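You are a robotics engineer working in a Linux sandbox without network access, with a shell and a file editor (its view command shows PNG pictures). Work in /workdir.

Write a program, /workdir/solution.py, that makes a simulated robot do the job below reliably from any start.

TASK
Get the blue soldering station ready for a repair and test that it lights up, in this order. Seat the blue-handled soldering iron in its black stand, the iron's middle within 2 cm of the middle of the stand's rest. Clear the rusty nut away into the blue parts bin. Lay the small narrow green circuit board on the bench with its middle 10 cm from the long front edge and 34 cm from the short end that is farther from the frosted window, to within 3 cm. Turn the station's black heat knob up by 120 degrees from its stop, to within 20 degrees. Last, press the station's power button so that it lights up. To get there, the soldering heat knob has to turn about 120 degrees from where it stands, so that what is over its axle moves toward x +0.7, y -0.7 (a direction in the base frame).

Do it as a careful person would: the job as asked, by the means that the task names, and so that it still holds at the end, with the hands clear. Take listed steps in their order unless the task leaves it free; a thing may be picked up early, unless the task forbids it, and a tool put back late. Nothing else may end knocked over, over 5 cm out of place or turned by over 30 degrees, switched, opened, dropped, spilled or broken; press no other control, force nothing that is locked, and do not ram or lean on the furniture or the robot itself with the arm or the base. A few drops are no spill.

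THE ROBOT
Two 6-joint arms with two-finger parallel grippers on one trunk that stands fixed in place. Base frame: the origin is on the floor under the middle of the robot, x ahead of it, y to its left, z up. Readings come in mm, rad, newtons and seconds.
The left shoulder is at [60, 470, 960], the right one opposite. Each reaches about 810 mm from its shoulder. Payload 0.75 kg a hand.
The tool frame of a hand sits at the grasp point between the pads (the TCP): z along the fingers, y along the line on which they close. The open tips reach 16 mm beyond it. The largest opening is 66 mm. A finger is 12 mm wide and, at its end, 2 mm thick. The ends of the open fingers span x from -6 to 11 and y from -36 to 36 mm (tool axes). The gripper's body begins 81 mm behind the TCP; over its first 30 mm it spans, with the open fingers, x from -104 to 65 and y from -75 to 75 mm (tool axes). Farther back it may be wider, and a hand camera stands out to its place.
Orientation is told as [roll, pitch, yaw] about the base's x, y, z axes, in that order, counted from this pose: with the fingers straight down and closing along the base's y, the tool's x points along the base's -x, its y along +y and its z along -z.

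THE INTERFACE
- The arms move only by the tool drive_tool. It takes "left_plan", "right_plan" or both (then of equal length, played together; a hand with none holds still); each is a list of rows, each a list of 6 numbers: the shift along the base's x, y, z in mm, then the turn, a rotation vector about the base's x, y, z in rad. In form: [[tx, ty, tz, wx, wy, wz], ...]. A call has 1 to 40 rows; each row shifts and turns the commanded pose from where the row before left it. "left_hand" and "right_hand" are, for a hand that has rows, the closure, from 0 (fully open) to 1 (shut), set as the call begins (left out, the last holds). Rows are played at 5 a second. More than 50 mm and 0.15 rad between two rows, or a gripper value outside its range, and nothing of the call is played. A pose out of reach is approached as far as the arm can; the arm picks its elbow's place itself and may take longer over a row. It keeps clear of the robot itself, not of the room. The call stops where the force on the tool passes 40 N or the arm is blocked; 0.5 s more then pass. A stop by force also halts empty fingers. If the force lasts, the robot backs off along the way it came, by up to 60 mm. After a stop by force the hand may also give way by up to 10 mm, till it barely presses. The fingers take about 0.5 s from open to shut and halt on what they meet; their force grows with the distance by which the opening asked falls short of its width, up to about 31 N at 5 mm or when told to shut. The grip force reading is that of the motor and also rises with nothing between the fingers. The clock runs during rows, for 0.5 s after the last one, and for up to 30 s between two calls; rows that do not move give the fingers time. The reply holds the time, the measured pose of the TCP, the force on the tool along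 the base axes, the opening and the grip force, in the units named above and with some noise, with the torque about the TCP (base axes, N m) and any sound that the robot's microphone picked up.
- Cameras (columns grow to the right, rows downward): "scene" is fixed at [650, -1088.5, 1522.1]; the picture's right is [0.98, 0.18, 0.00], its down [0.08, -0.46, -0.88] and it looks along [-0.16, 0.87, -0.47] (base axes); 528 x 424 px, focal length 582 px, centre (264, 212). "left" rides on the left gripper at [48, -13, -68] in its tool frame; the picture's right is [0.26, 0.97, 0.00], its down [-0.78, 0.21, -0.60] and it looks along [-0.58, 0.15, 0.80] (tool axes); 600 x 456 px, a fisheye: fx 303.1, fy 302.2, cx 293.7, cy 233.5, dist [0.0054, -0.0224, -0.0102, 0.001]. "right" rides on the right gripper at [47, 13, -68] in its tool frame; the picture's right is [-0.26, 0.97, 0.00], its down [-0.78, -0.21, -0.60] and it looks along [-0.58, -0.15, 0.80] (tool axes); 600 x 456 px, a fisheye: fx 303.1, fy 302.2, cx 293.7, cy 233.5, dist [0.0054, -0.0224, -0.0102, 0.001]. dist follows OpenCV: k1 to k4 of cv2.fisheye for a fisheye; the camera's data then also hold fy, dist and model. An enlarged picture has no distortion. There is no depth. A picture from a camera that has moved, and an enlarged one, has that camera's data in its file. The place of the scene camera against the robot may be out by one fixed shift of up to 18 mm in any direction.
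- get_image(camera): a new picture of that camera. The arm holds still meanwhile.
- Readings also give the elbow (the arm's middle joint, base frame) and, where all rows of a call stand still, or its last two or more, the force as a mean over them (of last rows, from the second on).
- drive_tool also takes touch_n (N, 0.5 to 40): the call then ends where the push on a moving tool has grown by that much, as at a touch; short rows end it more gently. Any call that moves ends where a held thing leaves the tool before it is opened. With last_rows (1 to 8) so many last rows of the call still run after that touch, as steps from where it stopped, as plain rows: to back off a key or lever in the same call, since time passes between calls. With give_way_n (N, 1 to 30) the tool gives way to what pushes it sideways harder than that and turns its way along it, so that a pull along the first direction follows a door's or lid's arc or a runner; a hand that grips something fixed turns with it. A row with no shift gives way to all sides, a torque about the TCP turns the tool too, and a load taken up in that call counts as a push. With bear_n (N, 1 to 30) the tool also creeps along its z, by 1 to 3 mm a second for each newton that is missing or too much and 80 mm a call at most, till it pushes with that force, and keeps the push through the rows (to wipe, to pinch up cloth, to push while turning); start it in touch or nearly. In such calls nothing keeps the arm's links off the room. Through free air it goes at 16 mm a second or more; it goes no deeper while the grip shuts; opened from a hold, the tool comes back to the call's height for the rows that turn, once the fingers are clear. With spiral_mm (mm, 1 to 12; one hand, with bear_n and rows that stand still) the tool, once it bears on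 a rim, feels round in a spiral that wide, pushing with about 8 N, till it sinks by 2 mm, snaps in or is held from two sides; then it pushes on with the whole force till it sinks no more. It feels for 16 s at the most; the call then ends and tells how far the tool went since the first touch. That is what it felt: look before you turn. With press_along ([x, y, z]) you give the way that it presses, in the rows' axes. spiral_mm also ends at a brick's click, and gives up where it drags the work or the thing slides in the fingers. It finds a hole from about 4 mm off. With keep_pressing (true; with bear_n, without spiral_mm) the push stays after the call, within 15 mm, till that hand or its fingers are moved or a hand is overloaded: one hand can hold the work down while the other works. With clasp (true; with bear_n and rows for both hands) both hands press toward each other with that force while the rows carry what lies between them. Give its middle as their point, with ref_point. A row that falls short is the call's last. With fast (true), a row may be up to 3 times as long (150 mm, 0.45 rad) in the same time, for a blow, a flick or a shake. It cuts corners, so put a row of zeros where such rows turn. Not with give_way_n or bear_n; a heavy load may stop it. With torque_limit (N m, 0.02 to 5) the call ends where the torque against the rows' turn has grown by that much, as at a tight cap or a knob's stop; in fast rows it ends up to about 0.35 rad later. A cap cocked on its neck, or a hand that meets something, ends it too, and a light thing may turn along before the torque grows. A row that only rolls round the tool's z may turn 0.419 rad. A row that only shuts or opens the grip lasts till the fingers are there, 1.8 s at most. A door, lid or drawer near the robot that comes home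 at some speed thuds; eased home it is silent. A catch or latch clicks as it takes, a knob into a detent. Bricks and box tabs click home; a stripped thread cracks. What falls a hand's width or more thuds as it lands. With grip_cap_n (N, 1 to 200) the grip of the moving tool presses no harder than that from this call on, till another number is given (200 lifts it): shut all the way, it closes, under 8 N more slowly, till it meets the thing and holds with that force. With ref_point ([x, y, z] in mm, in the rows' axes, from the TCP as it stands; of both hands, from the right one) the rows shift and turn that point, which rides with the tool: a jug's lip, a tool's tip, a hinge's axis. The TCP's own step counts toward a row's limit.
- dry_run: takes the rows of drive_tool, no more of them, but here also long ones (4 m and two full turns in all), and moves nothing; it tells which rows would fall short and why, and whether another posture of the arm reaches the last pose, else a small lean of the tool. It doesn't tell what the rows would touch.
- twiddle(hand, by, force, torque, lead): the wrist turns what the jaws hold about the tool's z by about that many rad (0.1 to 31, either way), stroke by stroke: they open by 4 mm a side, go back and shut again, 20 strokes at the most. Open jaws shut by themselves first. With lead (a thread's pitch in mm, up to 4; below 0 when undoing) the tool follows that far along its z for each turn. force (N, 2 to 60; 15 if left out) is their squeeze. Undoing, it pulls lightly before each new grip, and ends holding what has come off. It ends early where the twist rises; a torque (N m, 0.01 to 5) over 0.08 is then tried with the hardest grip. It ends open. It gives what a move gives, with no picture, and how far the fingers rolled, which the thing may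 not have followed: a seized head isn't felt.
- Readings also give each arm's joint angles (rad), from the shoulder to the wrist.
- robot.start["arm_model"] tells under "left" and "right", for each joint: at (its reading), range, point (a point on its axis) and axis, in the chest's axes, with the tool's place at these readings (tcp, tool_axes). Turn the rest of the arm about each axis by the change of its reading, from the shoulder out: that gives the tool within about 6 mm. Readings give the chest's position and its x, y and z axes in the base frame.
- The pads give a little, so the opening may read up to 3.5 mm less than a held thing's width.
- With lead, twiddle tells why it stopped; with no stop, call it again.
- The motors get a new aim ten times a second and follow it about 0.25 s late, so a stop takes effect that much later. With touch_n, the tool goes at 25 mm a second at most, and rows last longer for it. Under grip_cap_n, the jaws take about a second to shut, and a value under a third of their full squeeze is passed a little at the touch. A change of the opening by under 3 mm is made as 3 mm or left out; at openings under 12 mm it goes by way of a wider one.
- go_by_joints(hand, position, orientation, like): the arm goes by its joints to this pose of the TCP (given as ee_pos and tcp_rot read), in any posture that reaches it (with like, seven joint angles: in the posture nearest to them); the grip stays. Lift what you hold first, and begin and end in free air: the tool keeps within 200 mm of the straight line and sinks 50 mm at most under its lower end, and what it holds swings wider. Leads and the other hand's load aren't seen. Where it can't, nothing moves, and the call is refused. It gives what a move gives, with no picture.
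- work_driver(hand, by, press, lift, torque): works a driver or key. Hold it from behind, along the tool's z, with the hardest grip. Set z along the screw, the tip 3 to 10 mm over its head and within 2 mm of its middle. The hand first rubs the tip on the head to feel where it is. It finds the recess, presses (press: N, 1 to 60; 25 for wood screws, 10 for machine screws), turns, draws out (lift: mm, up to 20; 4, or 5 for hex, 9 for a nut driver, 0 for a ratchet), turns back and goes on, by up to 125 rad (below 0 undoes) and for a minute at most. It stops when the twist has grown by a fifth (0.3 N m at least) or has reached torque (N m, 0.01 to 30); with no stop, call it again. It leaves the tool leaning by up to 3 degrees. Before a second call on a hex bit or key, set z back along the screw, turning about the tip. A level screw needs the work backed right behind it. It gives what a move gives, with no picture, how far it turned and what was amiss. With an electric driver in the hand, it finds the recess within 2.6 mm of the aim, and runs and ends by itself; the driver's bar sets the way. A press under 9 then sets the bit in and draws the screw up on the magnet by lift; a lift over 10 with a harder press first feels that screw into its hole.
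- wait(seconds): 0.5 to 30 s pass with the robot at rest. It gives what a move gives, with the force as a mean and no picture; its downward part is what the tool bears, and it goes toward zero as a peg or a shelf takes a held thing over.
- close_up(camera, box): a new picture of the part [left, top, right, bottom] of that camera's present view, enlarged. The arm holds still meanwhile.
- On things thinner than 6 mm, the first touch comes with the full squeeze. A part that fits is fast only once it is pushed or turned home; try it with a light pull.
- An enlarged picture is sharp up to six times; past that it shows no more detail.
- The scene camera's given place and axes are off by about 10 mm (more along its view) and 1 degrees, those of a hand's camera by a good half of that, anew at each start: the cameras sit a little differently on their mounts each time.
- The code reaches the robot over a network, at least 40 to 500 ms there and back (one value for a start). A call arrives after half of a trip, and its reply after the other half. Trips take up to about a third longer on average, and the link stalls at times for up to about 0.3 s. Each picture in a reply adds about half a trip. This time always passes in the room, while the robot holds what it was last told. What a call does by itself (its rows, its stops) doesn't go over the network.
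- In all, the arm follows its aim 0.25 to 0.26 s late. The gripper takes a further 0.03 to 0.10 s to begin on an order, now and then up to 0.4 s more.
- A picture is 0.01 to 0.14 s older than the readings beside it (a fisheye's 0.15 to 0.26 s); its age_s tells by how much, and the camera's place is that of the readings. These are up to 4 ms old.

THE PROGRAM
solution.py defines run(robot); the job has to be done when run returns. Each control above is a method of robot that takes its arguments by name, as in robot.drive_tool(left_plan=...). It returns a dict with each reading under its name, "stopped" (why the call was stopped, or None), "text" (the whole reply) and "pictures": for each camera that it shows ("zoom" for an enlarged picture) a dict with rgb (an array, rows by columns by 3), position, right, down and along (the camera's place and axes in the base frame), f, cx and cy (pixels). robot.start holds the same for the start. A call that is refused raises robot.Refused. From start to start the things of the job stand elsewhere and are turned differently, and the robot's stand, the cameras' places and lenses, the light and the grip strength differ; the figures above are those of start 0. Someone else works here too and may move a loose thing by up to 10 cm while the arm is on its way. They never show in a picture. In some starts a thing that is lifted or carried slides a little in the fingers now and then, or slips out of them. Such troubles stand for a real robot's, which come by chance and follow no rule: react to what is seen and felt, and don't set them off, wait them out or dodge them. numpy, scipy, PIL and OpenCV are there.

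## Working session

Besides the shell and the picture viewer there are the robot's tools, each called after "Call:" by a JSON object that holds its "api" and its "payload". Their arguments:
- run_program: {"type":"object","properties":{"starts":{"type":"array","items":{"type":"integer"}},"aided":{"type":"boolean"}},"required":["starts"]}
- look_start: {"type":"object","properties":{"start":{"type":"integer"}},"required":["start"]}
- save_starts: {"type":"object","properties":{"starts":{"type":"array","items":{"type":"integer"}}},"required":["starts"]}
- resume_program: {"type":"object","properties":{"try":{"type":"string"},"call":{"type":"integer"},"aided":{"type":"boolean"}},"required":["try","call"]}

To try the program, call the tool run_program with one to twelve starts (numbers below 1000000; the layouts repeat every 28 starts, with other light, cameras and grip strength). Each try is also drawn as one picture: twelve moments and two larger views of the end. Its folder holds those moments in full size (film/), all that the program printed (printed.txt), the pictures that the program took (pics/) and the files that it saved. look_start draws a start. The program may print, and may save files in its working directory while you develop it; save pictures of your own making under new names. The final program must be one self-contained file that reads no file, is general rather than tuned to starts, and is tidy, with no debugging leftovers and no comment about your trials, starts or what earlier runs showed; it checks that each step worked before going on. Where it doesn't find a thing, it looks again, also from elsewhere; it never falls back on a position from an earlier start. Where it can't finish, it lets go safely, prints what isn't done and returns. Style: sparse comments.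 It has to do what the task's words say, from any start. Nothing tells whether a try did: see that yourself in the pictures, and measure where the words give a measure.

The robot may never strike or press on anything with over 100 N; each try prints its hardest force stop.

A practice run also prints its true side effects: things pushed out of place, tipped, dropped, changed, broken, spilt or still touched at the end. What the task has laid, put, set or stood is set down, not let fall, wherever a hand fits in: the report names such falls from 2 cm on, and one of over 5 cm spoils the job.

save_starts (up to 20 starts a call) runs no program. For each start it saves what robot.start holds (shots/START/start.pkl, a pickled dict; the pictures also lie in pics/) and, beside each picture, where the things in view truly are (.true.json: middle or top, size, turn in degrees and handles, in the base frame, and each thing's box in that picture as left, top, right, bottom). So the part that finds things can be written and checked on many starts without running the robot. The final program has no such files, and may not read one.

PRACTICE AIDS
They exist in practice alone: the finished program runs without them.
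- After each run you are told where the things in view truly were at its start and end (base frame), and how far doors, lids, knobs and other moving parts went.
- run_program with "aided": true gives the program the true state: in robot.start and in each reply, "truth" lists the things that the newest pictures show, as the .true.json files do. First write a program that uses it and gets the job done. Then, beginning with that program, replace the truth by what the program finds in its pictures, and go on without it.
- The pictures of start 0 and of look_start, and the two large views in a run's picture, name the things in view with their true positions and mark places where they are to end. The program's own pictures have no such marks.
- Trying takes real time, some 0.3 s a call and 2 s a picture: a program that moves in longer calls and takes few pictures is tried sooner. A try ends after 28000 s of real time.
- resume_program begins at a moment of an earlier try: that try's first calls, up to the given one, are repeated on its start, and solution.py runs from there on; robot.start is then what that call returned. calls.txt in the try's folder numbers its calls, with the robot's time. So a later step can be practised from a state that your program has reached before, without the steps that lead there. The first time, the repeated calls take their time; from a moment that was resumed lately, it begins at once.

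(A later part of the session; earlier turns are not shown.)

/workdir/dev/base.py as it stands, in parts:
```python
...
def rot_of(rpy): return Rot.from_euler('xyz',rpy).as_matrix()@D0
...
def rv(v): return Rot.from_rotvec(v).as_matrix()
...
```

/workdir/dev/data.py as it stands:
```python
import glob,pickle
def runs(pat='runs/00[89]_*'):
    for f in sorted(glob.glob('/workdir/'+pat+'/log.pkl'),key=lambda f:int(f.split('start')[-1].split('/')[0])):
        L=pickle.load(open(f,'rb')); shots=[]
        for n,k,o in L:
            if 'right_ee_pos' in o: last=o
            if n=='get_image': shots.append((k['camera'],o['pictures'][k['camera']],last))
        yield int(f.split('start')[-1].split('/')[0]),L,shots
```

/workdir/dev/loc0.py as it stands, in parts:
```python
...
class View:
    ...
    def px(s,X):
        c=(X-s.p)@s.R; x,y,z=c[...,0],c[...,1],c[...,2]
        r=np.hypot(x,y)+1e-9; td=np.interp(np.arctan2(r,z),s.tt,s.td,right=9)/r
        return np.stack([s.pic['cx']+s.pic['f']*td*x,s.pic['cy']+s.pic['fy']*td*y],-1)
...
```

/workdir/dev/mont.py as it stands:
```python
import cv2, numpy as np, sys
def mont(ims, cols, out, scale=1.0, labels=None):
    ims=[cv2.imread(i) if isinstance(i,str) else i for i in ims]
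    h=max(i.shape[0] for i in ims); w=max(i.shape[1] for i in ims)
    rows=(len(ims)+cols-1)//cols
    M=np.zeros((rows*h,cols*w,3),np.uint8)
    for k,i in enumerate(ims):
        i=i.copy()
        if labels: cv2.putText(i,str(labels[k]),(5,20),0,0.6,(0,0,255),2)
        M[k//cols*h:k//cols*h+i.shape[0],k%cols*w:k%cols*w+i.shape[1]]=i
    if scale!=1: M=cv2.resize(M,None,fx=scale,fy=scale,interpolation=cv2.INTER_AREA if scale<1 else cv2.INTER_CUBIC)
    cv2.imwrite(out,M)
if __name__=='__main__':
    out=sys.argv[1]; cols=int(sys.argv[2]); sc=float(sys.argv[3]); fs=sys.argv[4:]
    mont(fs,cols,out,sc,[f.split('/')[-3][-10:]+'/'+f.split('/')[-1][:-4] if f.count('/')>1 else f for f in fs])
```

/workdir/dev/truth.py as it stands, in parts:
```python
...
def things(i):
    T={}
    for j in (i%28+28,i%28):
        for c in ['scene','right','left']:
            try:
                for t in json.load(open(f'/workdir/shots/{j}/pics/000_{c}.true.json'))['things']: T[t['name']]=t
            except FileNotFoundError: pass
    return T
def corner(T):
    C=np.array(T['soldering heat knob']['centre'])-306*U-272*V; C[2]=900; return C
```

View /workdir/dev/a.png

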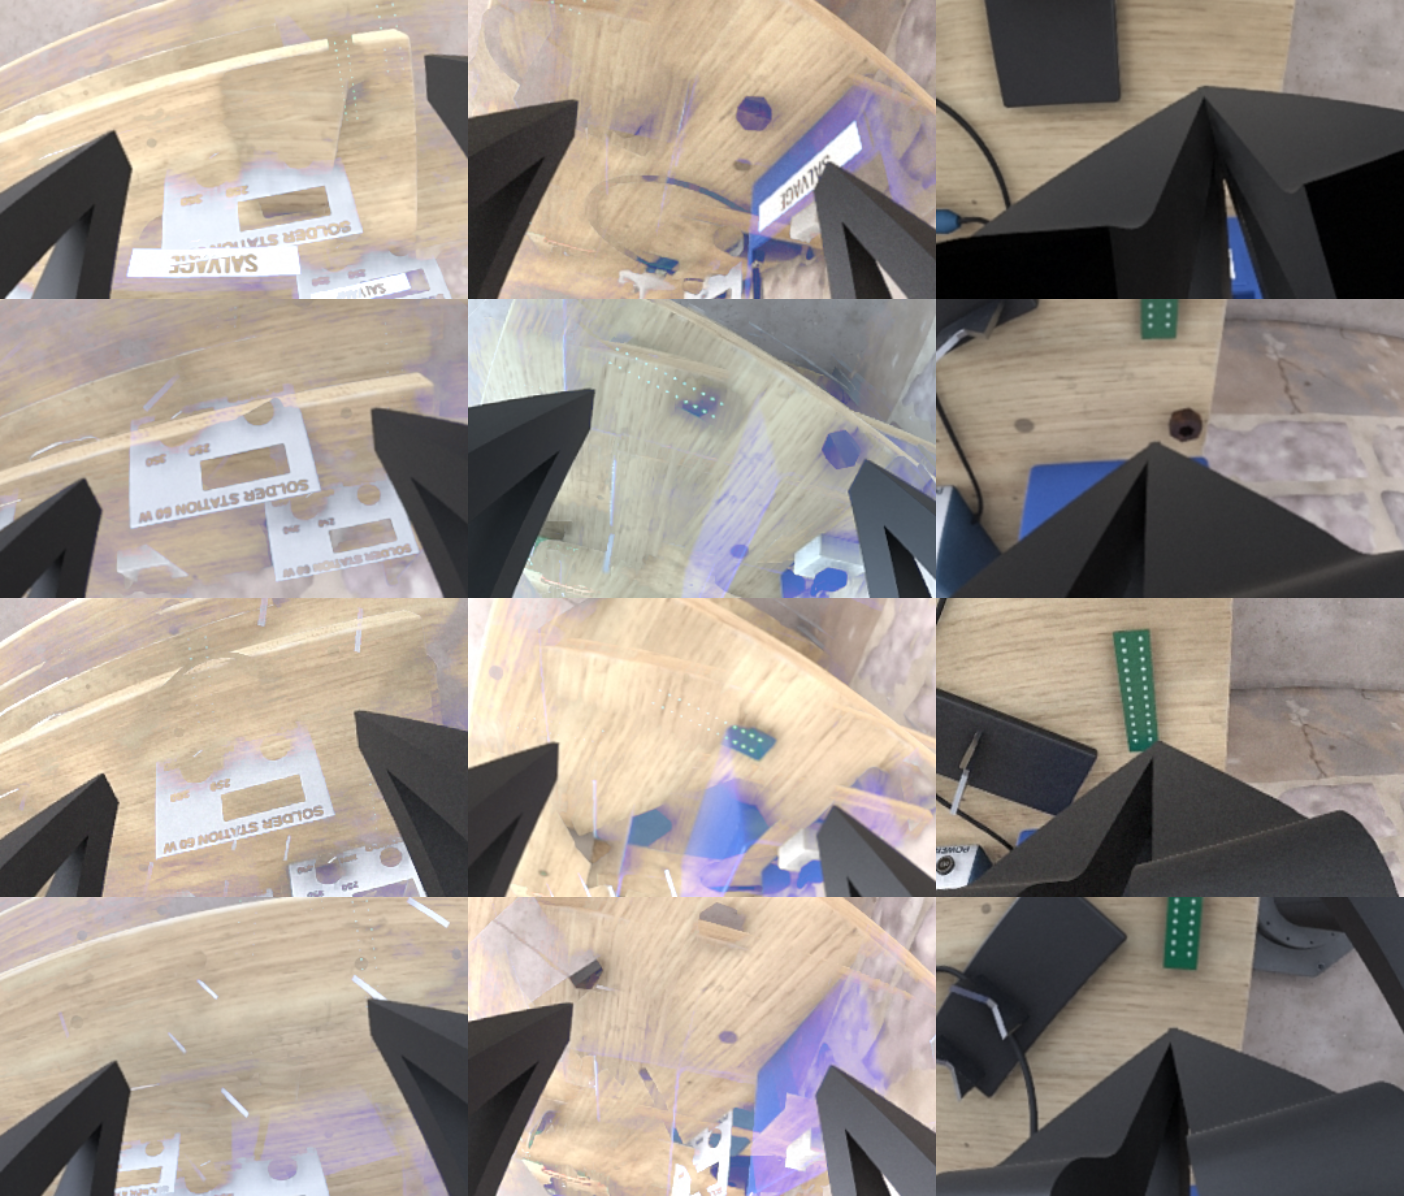

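```bash
cd /workdir; cat > dev/t8.py <<'E'
exec(open('dev/loc0.py').read())
import sys; sys.path.insert(0,'dev')
from data import runs
sets=[]
for i,L,S in runs():
    for h in ('right','left'):
        sh=[(p,o) for hh,p,o in S if hh==h and o[h+'_finger_gap']>60]
        M=np.max([cv2.GaussianBlur(p['rgb'].max(2),(0,0),0.7) for p,o in sh],0)
        p,o=sh[0]; v=View(p,h,o); Rt=rot_of(o[h+'_tcp_rot'])
        cp=np.mean([rot_of(o[h+'_tcp_rot']).T@(p['position']-np.array(o[h+'_ee_pos'])) for p,o in sh],0)
        cR=Rot.from_matrix([rot_of(o[h+'_tcp_rot']).T@View(p,h,o).R for p,o in sh]).mean().as_matrix()
        thr=(np.percentile(M[100:330,100:500],10)+np.median(M[100:200,200:400]))/2
        m=cv2.morphologyEx((M<thr).astype(np.uint8),cv2.MORPH_OPEN,np.ones((3,3),np.uint8))
        m[:40]=0; m[:,:60]=0; m[:,540:]=0; m[330:]=0
        cs,_=cv2.findContours(m,cv2.RETR_EXTERNAL,cv2.CHAIN_APPROX_NONE); cs=sorted(cs,key=cv2.contourArea)[-2:]
        cs=sorted([c[:,0].astype(float) for c in cs],key=lambda c:c[:,0].mean())
        pts=[]
        for c,s in zip(cs,(-1,1)):
            d=np.array([-s,-0.9]); a=c[np.argmax(c@d)]
            pts.append(c[np.linalg.norm(c-a,axis=1)<62])
        sets.append((i,h,v,cp,cR,pts,np.mean([o[h+'_finger_gap'] for p,o in sh])/2))
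print(sets[0][3],sets[1][3],sets[0][4],sets[1][4])
def poly(m,s,g): return np.array([[m[0],s*(g+m[1]),-14],[m[2],s*(g+m[3]),16],[m[4],s*g,16],[m[5],s*(g+m[6]),-14]])
def res1(m,x,st):
    i,h,v,cp,cR,pts,g=st; v.p=cp+x[:3]; v.R=rv(x[3:]/100)@cR; out=[]
    for P,s in zip(pts,(-1,1)):
        Q=poly(m,s,g); Q=np.concatenate([np.linspace(Q[k],Q[k+1],4)[:-1] for k in range(3)]+[Q[3:]]); Q=v.px(Q)
        a,b=Q[:-1],Q[1:]; t=np.clip(((P[:,None]-a)*(b-a)).sum(-1)/((b-a)**2).sum(-1),0,1)
        D=P[:,None]-a-t[...,None]*(b-a); d=np.linalg.norm(D,axis=-1); k=d.argmin(1); n=np.arange(len(P))
        out.append(d[n,k]*np.sign(D[n,k,0]*(b-a)[k,1]-D[n,k,1]*(b-a)[k,0]))
    return np.concatenate(out+[x[:3]/5*3,x[3:]/1.0*3])
m0=np.array([16,15,9.5,1.5,-1,-13,2.6])
X=np.array([least_squares(lambda x:res1(m0,x,st),np.zeros(6)).x for st in sets])
from scipy.sparse import lil_matrix
def res(z): return np.concatenate([res1(z[:7],z[7+6*k:13+6*k],st) for k,st in enumerate(sets)]+[(z[:7]-m0)*np.array([.5,.5,30,5,1,.5,30])])
ns=[len(res1(m0,X[0],st)) for st in sets]; S=lil_matrix((sum(ns)+7,7+6*len(sets))); S[:,:7]=1; o=0
for k,n in enumerate(ns): S[o:o+n,7+6*k:13+6*k]=1; o+=n
r=least_squares(res,np.r_[m0,X.ravel()],jac_sparsity=S,loss='soft_l1',max_nfev=40)
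print(r.x[:7]); X=r.x[7:].reshape(-1,6)
for st,x in zip(sets,X): print(st[0],st[1],x,res1(r.x[:7],x,st)[:-6].std().round(2))
print(X.mean(0),X.std(0))
pickle.dump({(st[0],st[1]):(st[3]+x[:3],rv(x[3:]/100)@st[4]) for st,x in zip(sets,X)},open('dev/mounts.pkl','wb'))
E
python3 dev/t8.py
```

```text
[ 49.01  13.13 -66.82] [ 47.34 -12.38 -67.94] [[-0.26 -0.78 -0.58]
 [ 0.97 -0.2  -0.16]
 [ 0.   -0.6   0.8 ]] [[ 0.26 -0.77 -0.58]
 [ 0.97  0.2   0.15]
 [ 0.   -0.6   0.8 ]]
[ 15.14  14.51   9.5    0.21  -0.37 -10.57   2.59]
2 right [-14.74 -11.32   8.85   0.08   0.1    1.38] 0.34
2 left [ 1.03  1.73 -5.05  0.04  0.08 -0.4 ] 0.43
4 right [ 2.41  7.25  4.53 -0.12  0.01  0.32] 0.35
4 left [ 5.31 -2.83 -4.48  0.29 -0.41 -0.62] 0.38
6 right [-4.53  5.72  5.49 -0.1  -0.07  0.24] 0.34
6 left [ 0.1   2.37  4.07  0.04 -0.29 -0.53] 0.47
7 right [-5.05 -2.2   8.2  -0.02  0.34  0.26] 0.33
7 left [-0.3  -1.44  3.16  0.21  0.07 -0.74] 0.31
8 right [-3.26  1.27  8.64 -0.2   0.5   0.09] 0.35
8 left [-4.8  -3.55  2.85  0.16 -0.54 -0.39] 0.34
10 right [ 6.09  2.52 -0.08 -0.75  0.28  0.53] 0.32
10 left [-3.87  5.11 -1.06 -0.03  0.09 -0.29] 0.46
13 right [ 1.34  2.71 -2.63 -0.19  1.01  1.1 ] 0.34
13 left [ 6.45  1.61  8.1  -0.18  0.08 -0.11] 0.38
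15 right [ 6.88  2.   -8.56 -0.28  0.01  0.55] 0.37
15 left [ 1.27  5.01 -5.73 -0.4  -0.25  0.03] 0.46
16 right [ 3.6  -0.12  4.02 -0.07  0.17 -0.01] 0.33
16 left [ 1.4   0.75 -0.25  0.11 -0.02 -1.03] 0.32
17 right [ 2.05  3.11  8.52 -0.33 -0.11  0.64] 0.34
17 left [-0.3  -0.41  2.39 -0.12  0.27  0.2 ] 0.4
19 right [ 5.24  2.13 -1.62 -0.36  0.1   0.19] 0.33
19 left [ 0.05  1.56  6.16 -0.18  0.5   0.22] 0.45
22 right [ 0.79 -1.51 -4.52 -0.07  0.11  0.49] 0.32
22 left [ 1.24  2.08 -1.24 -0.05 -0.31 -0.42] 0.33
24 right [ 1.51  4.69  0.67 -0.07 -0.09  0.53] 0.34
24 left [ 3.22  2.28  3.14  0.05 -0.16 -0.05] 0.47
26 right [-8.36  4.47  7.8  -0.65 -0.02  0.34] 0.35
26 left [-0.7   2.61  1.28  0.13  0.49 -1.3 ] 0.52
[ 0.14  1.34  1.88 -0.11  0.07  0.04] [4.66 3.54 4.86 0.23 0.31 0.59]
```

```bash
cd /workdir
cat > dev/t9.py <<'E'
exec(open('dev/loc0.py').read())
import sys; sys.path.insert(0,'dev')
from data import runs; from truth import *
for i,L,S in runs():
    C=corner(things(i)); s=str(i)
    P=np.array([C+u*U+v*V for u in range(10,480,8) for v in range(10,260,8)])
    for h,p,o in S[0:1]+S[2:3]+S[5:6]+S[6:8]:
        v=View(p,h,o); px=v.px(P).astype(int); px=px[(px[:,0]<600)&(px[:,1]<456)&(px.min(1)>=0)]
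        col=p['rgb'][px[:,1],px[:,0]].astype(float); col=col[col[:,0]>100]; m=np.median(col,0)
        s+=' | %s G%3d %5.2f %5.2f'%(h[0],m[1],*np.log(m[[0,2]]/m[1]))
    print(s)
import mont
mont.mont([p['rgb'][...,::-1].copy() for i,L,S in runs() if i in (8,10) for k,(h,p,o) in enumerate(S) if k in (1,2,3,6,7,9)],4,'dev/a.png',0.8)
E
python3 dev/t9.py
```

```text
2 | r G189  0.10 -0.17 | r G178  0.10 -0.16 | r G161  0.10 -0.17 | l G174  0.11 -0.17 | l G166  0.11 -0.17
4 | r G175  0.10 -0.16 | r G173  0.09 -0.15 | r G166  0.10 -0.16 | l G189  0.09 -0.12 | l G208  0.10 -0.14
6 | r G155  0.10 -0.17 | r G150  0.10 -0.17 | r G168  0.10 -0.17 | l G173  0.10 -0.14 | l G167  0.11 -0.16
7 | r G162  0.13 -0.14 | r G180  0.13 -0.14 | r G182  0.13 -0.15 | l G189  0.17 -0.14 | l G191  0.15 -0.16
8 | r G159  0.10 -0.14 | r G159  0.09 -0.15 | r G158  0.09 -0.14 | l G180  0.01 -0.09 | l G180  0.01 -0.09
10 | r G165  0.17 -0.22 | r G140  0.17 -0.21 | r G161  0.17 -0.22 | l G187  0.13 -0.10 | l G182  0.13 -0.12
13 | r G173  0.11 -0.16 | r G168  0.11 -0.15 | r G181  0.10 -0.16 | l G203  0.10 -0.15 | l G212  0.10 -0.16
15 | r G184  0.13 -0.16 | r G175  0.14 -0.16 | r G187  0.14 -0.16 | l G174  0.08 -0.09 | l G180  0.09 -0.12
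16 | r G161  0.16 -0.19 | r G183  0.16 -0.19 | r G169  0.16 -0.20 | l G174  0.09 -0.14 | l G178  0.10 -0.14
17 | r G164  0.13 -0.15 | r G168  0.12 -0.14 | r G165  0.13 -0.15 | l G193  0.08 -0.06 | l G184  0.09 -0.09
19 | r G157  0.14 -0.18 | r G157  0.14 -0.18 | r G155  0.14 -0.18 | l G156  0.14 -0.16 | l G161  0.13 -0.17
22 | r G166  0.08 -0.11 | r G166  0.08 -0.11 | r G155  0.08 -0.12 | l G201  0.09 -0.09 | l G183  0.11 -0.13
24 | r G174  0.09 -0.16 | r G171  0.09 -0.16 | r G191  0.09 -0.16 | l G166  0.16 -0.15 | l G162  0.17 -0.15
26 | r G153  0.07 -0.13 | r G135  0.07 -0.12 | r G143  0.07 -0.13 | l G143  0.11 -0.14 | l G150  0.12 -0.14
```

View /workdir/dev/a.png

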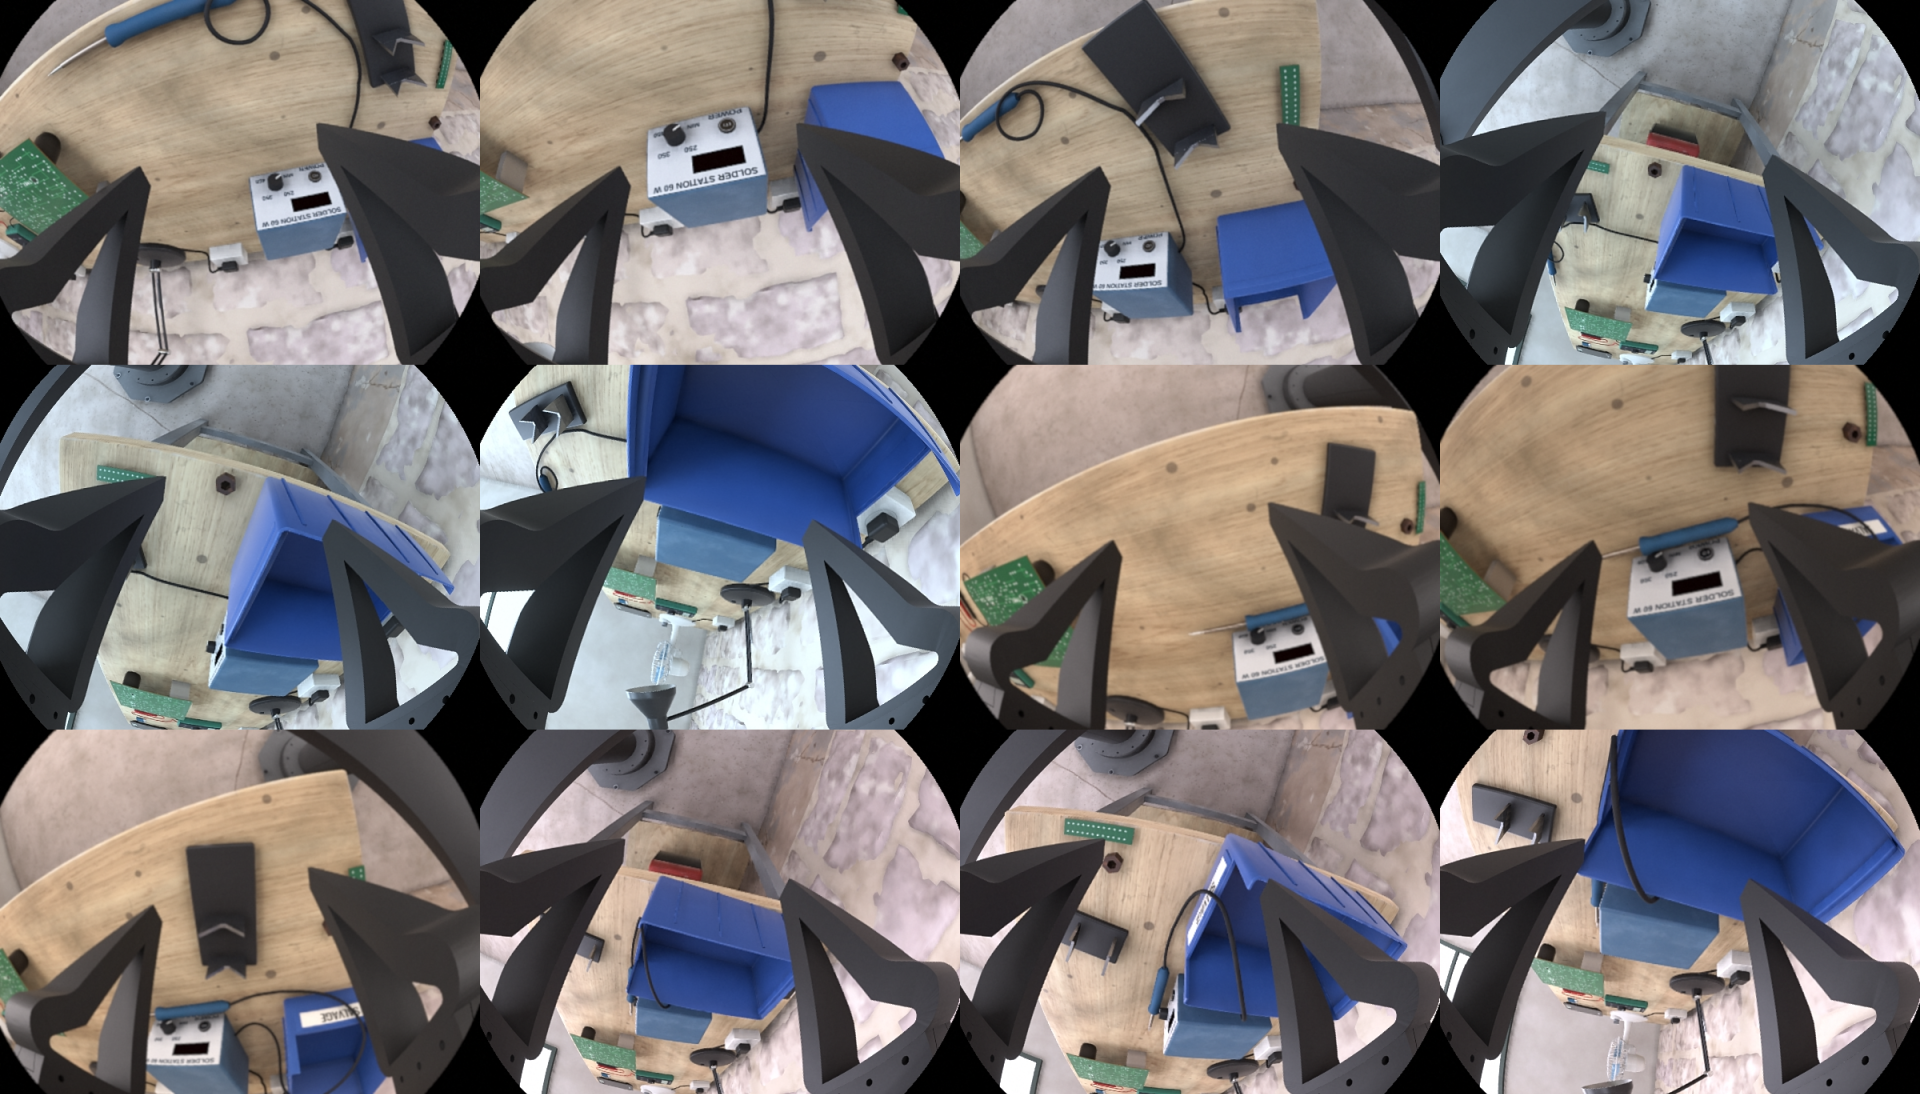

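```bash
cd /workdir; ls; ls dev runs; cat dev/base.py
```

```text
dev
pics
runs
shots
solution.py
start0
dev:
a.png
base.py
data.py
ex1.py
ex2.py
ex3.py
ex4.py
loc0.py
m_right0.png
m_right12.png
m_right24.png
m_scene0.png
m_scene12.png
m_scene24.png
mont.py
mounts.pkl
p006.pkl
t1.py
t2.py
t3.py
t4.py
t5.py
t6.py
t7.py
t8.py
t9.py
truth.py

runs:
002_start1
004_start0
005_start0
006_start0
007_start0
008_start2
008_start8
009_start10
009_start13
009_start15
009_start16
009_start17
009_start19
009_start22
009_start24
009_start26
009_start4
009_start6
009_start7
import numpy as np, cv2, pickle, time
from scipy.spatial.transform import Rotation as Rot
np.set_printoptions(precision=2,suppress=True,linewidth=200)
D0=np.diag([-1.,1,-1])
def rot_of(rpy): return Rot.from_euler('xyz',rpy).as_matrix()@D0
def rpy_of(R): return Rot.from_matrix(R@D0).as_euler('xyz')
def rv(v): return Rot.from_rotvec(v).as_matrix()
def hand_rot(yaw,tilt=0.):
    "yaw: heading of the camera's view; tilt>0: fingers point forward"
    return rv([0,0,np.radians(yaw)])@rv([0,-np.radians(tilt),0])@D0
class Rig:
    def __init__(s,robot):
        s.r=robot; s.last=robot.start; s.log=[('start',{},robot.start)]
    def call(s,name,**k):
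        t=time.time()
        o=getattr(s.r,name)(**k); s.log.append((name,k,o))
        if 'right_ee_pos' in o: s.last=o
        return o
    def pose(s,h): return np.array(s.last[h+'_ee_pos']),rot_of(s.last[h+'_tcp_rot'])
    def move(s,h,p,R,step=40,rstep=0.12,**k):
        p0,R0=s.pose(h)
        d=np.array(p,float)-p0; w=Rot.from_matrix(R@R0.T).as_rotvec()
        n=int(max(1,np.ceil(np.linalg.norm(d)/step),np.ceil(np.linalg.norm(w)/rstep)))
        rows=[list(map(float,np.r_[d,w]/n))]*n
        o=s.call('drive_tool',**{h+'_plan':rows},**k)
        p1,R1=s.pose(h)
        print('move',h,np.array(p,float),'err',p1-p,np.degrees(Rot.from_matrix(R1@R.T).as_rotvec()),'F',o[h+'_force'],'t',o['t'],o['stopped'],list(o.get('pictures',{})))
        return o
    def save(s): pickle.dump(s.log,open('log.pkl','wb'))
L1=np.hypot(60,300.); A1=np.arctan2(60,300.); L2=300.; L3=199.8
SH={'left':np.array([60,470,960.]),'right':np.array([60,-470,960.])}
def Rx(a): c,s=np.cos(a),np.sin(a); return np.array([[1,0,0],[0,c,-s],[0,s,c]])
def Ry(a): c,s=np.cos(a),np.sin(a); return np.array([[c,0,s],[0,1,0],[-s,0,c]])
def Rz(a): c,s=np.cos(a),np.sin(a); return np.array([[c,-s,0],[s,c,0],[0,0,1]])
TOOL=Ry(np.pi/2)
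def fk(h,q):
    "q: 6 joints in right-arm sign convention"
    R1=Rz(q[0]); e=SH[h]+R1@Ry(q[1]+A1)@[0,0,L1]
    Rf=R1@Ry(q[1]+q[2]-np.pi/2); w=e+Rf@[L2,0,0]
    R=Rf@Rx(q[3])@Ry(q[4])@Rx(q[5])@TOOL
    return w+R[:,2]*L3,R
def joints(h,o):
    q=np.array(o[h+'_joint angles'])[[0,1,3,4,5,6]]
    return q*[-1,1,1,-1,1,-1] if h=='left' else q
def ik(h,p,R):
    w=np.array(p,float)-R[:,2]*L3-SH[h]
    q0=np.arctan2(w[1],w[0]); r=np.hypot(w[0],w[1]); d=np.hypot(r,w[2])
    if d>L1+L2-0.01: return None
    bend=np.arccos((d*d-L1*L1-L2*L2)/(2*L1*L2))
    q1=np.arctan2(r,w[2])-np.arctan2(L2*np.sin(bend),L1+L2*np.cos(bend))-A1
    q2=bend+A1
    M=(Rz(q0)@Ry(q1+q2-np.pi/2)).T@R@TOOL.T
    q4=np.arccos(np.clip(M[0,0],-1,1))
    return np.array([q0,q1,q2,np.arctan2(M[1,0],-M[2,0]),q4,np.arctan2(M[0,1],M[0,2])])
def ok(h,p,R):
    q=ik(h,p,R)
    return q is not None and q[1]<1.2 and q[2]>0.36 and q[4]<2.15
def jmove(s,h,p,R,step=30,rstep=0.1,**k):
    p0,R0=s.pose(h); q0=joints(h,s.last); q1=ik(h,p,R)
    assert q1 is not None and ok(h,p,R),(p,q1)
    n=int(max(2,np.ceil(1.3*np.linalg.norm(np.array(p)-p0)/step),np.ceil(1.3*np.linalg.norm(Rot.from_matrix(R@R0.T).as_rotvec())/rstep),np.ceil(np.abs(q1-q0).max()/0.12)))
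    rows=[]; pp,RR=fk(h,q0)
    for i in range(1,n+1):
        t=i/n; t=0.5*t+0.5*t*t*(3-2*t)
        p2,R2=fk(h,q0+(q1-q0)*t)
        rows.append([float(x) for x in np.r_[p2-pp,Rot.from_matrix(R2@RR.T).as_rotvec()]]); pp,RR=p2,R2
    rows+= [[0.]*6]*2
    o=s.call('drive_tool',**{h+'_plan':rows},**k)
    p1,R1=s.pose(h)
    print('jmove',h,n,np.array(p,float),'err',p1-p,np.degrees(Rot.from_matrix(R1@R.T).as_rotvec()),'F',o[h+'_force'],'t',o['t'],o['stopped'],[l for l in o['text'].split('\n') if 'reach' in l])
    return o
Rig.jmove=jmove
def proj(c,P):
    P=np.atleast_2d(P)-c['position']; x=P@c['right']; y=P@c['down']; z=P@c['along']
    if c.get('model')=='fisheye':
        r=np.hypot(x,y)+1e-9; t=np.arctan2(r,z); k=c['dist']; td=t*(1+k[0]*t**2+k[1]*t**4+k[2]*t**6+k[3]*t**8)
        return np.c_[c['cx']+c['f']*td*x/r,c['cy']+c['fy']*td*y/r]
    return np.c_[c['cx']+c['f']*x/z,c['cy']+c['f']*y/z]
```

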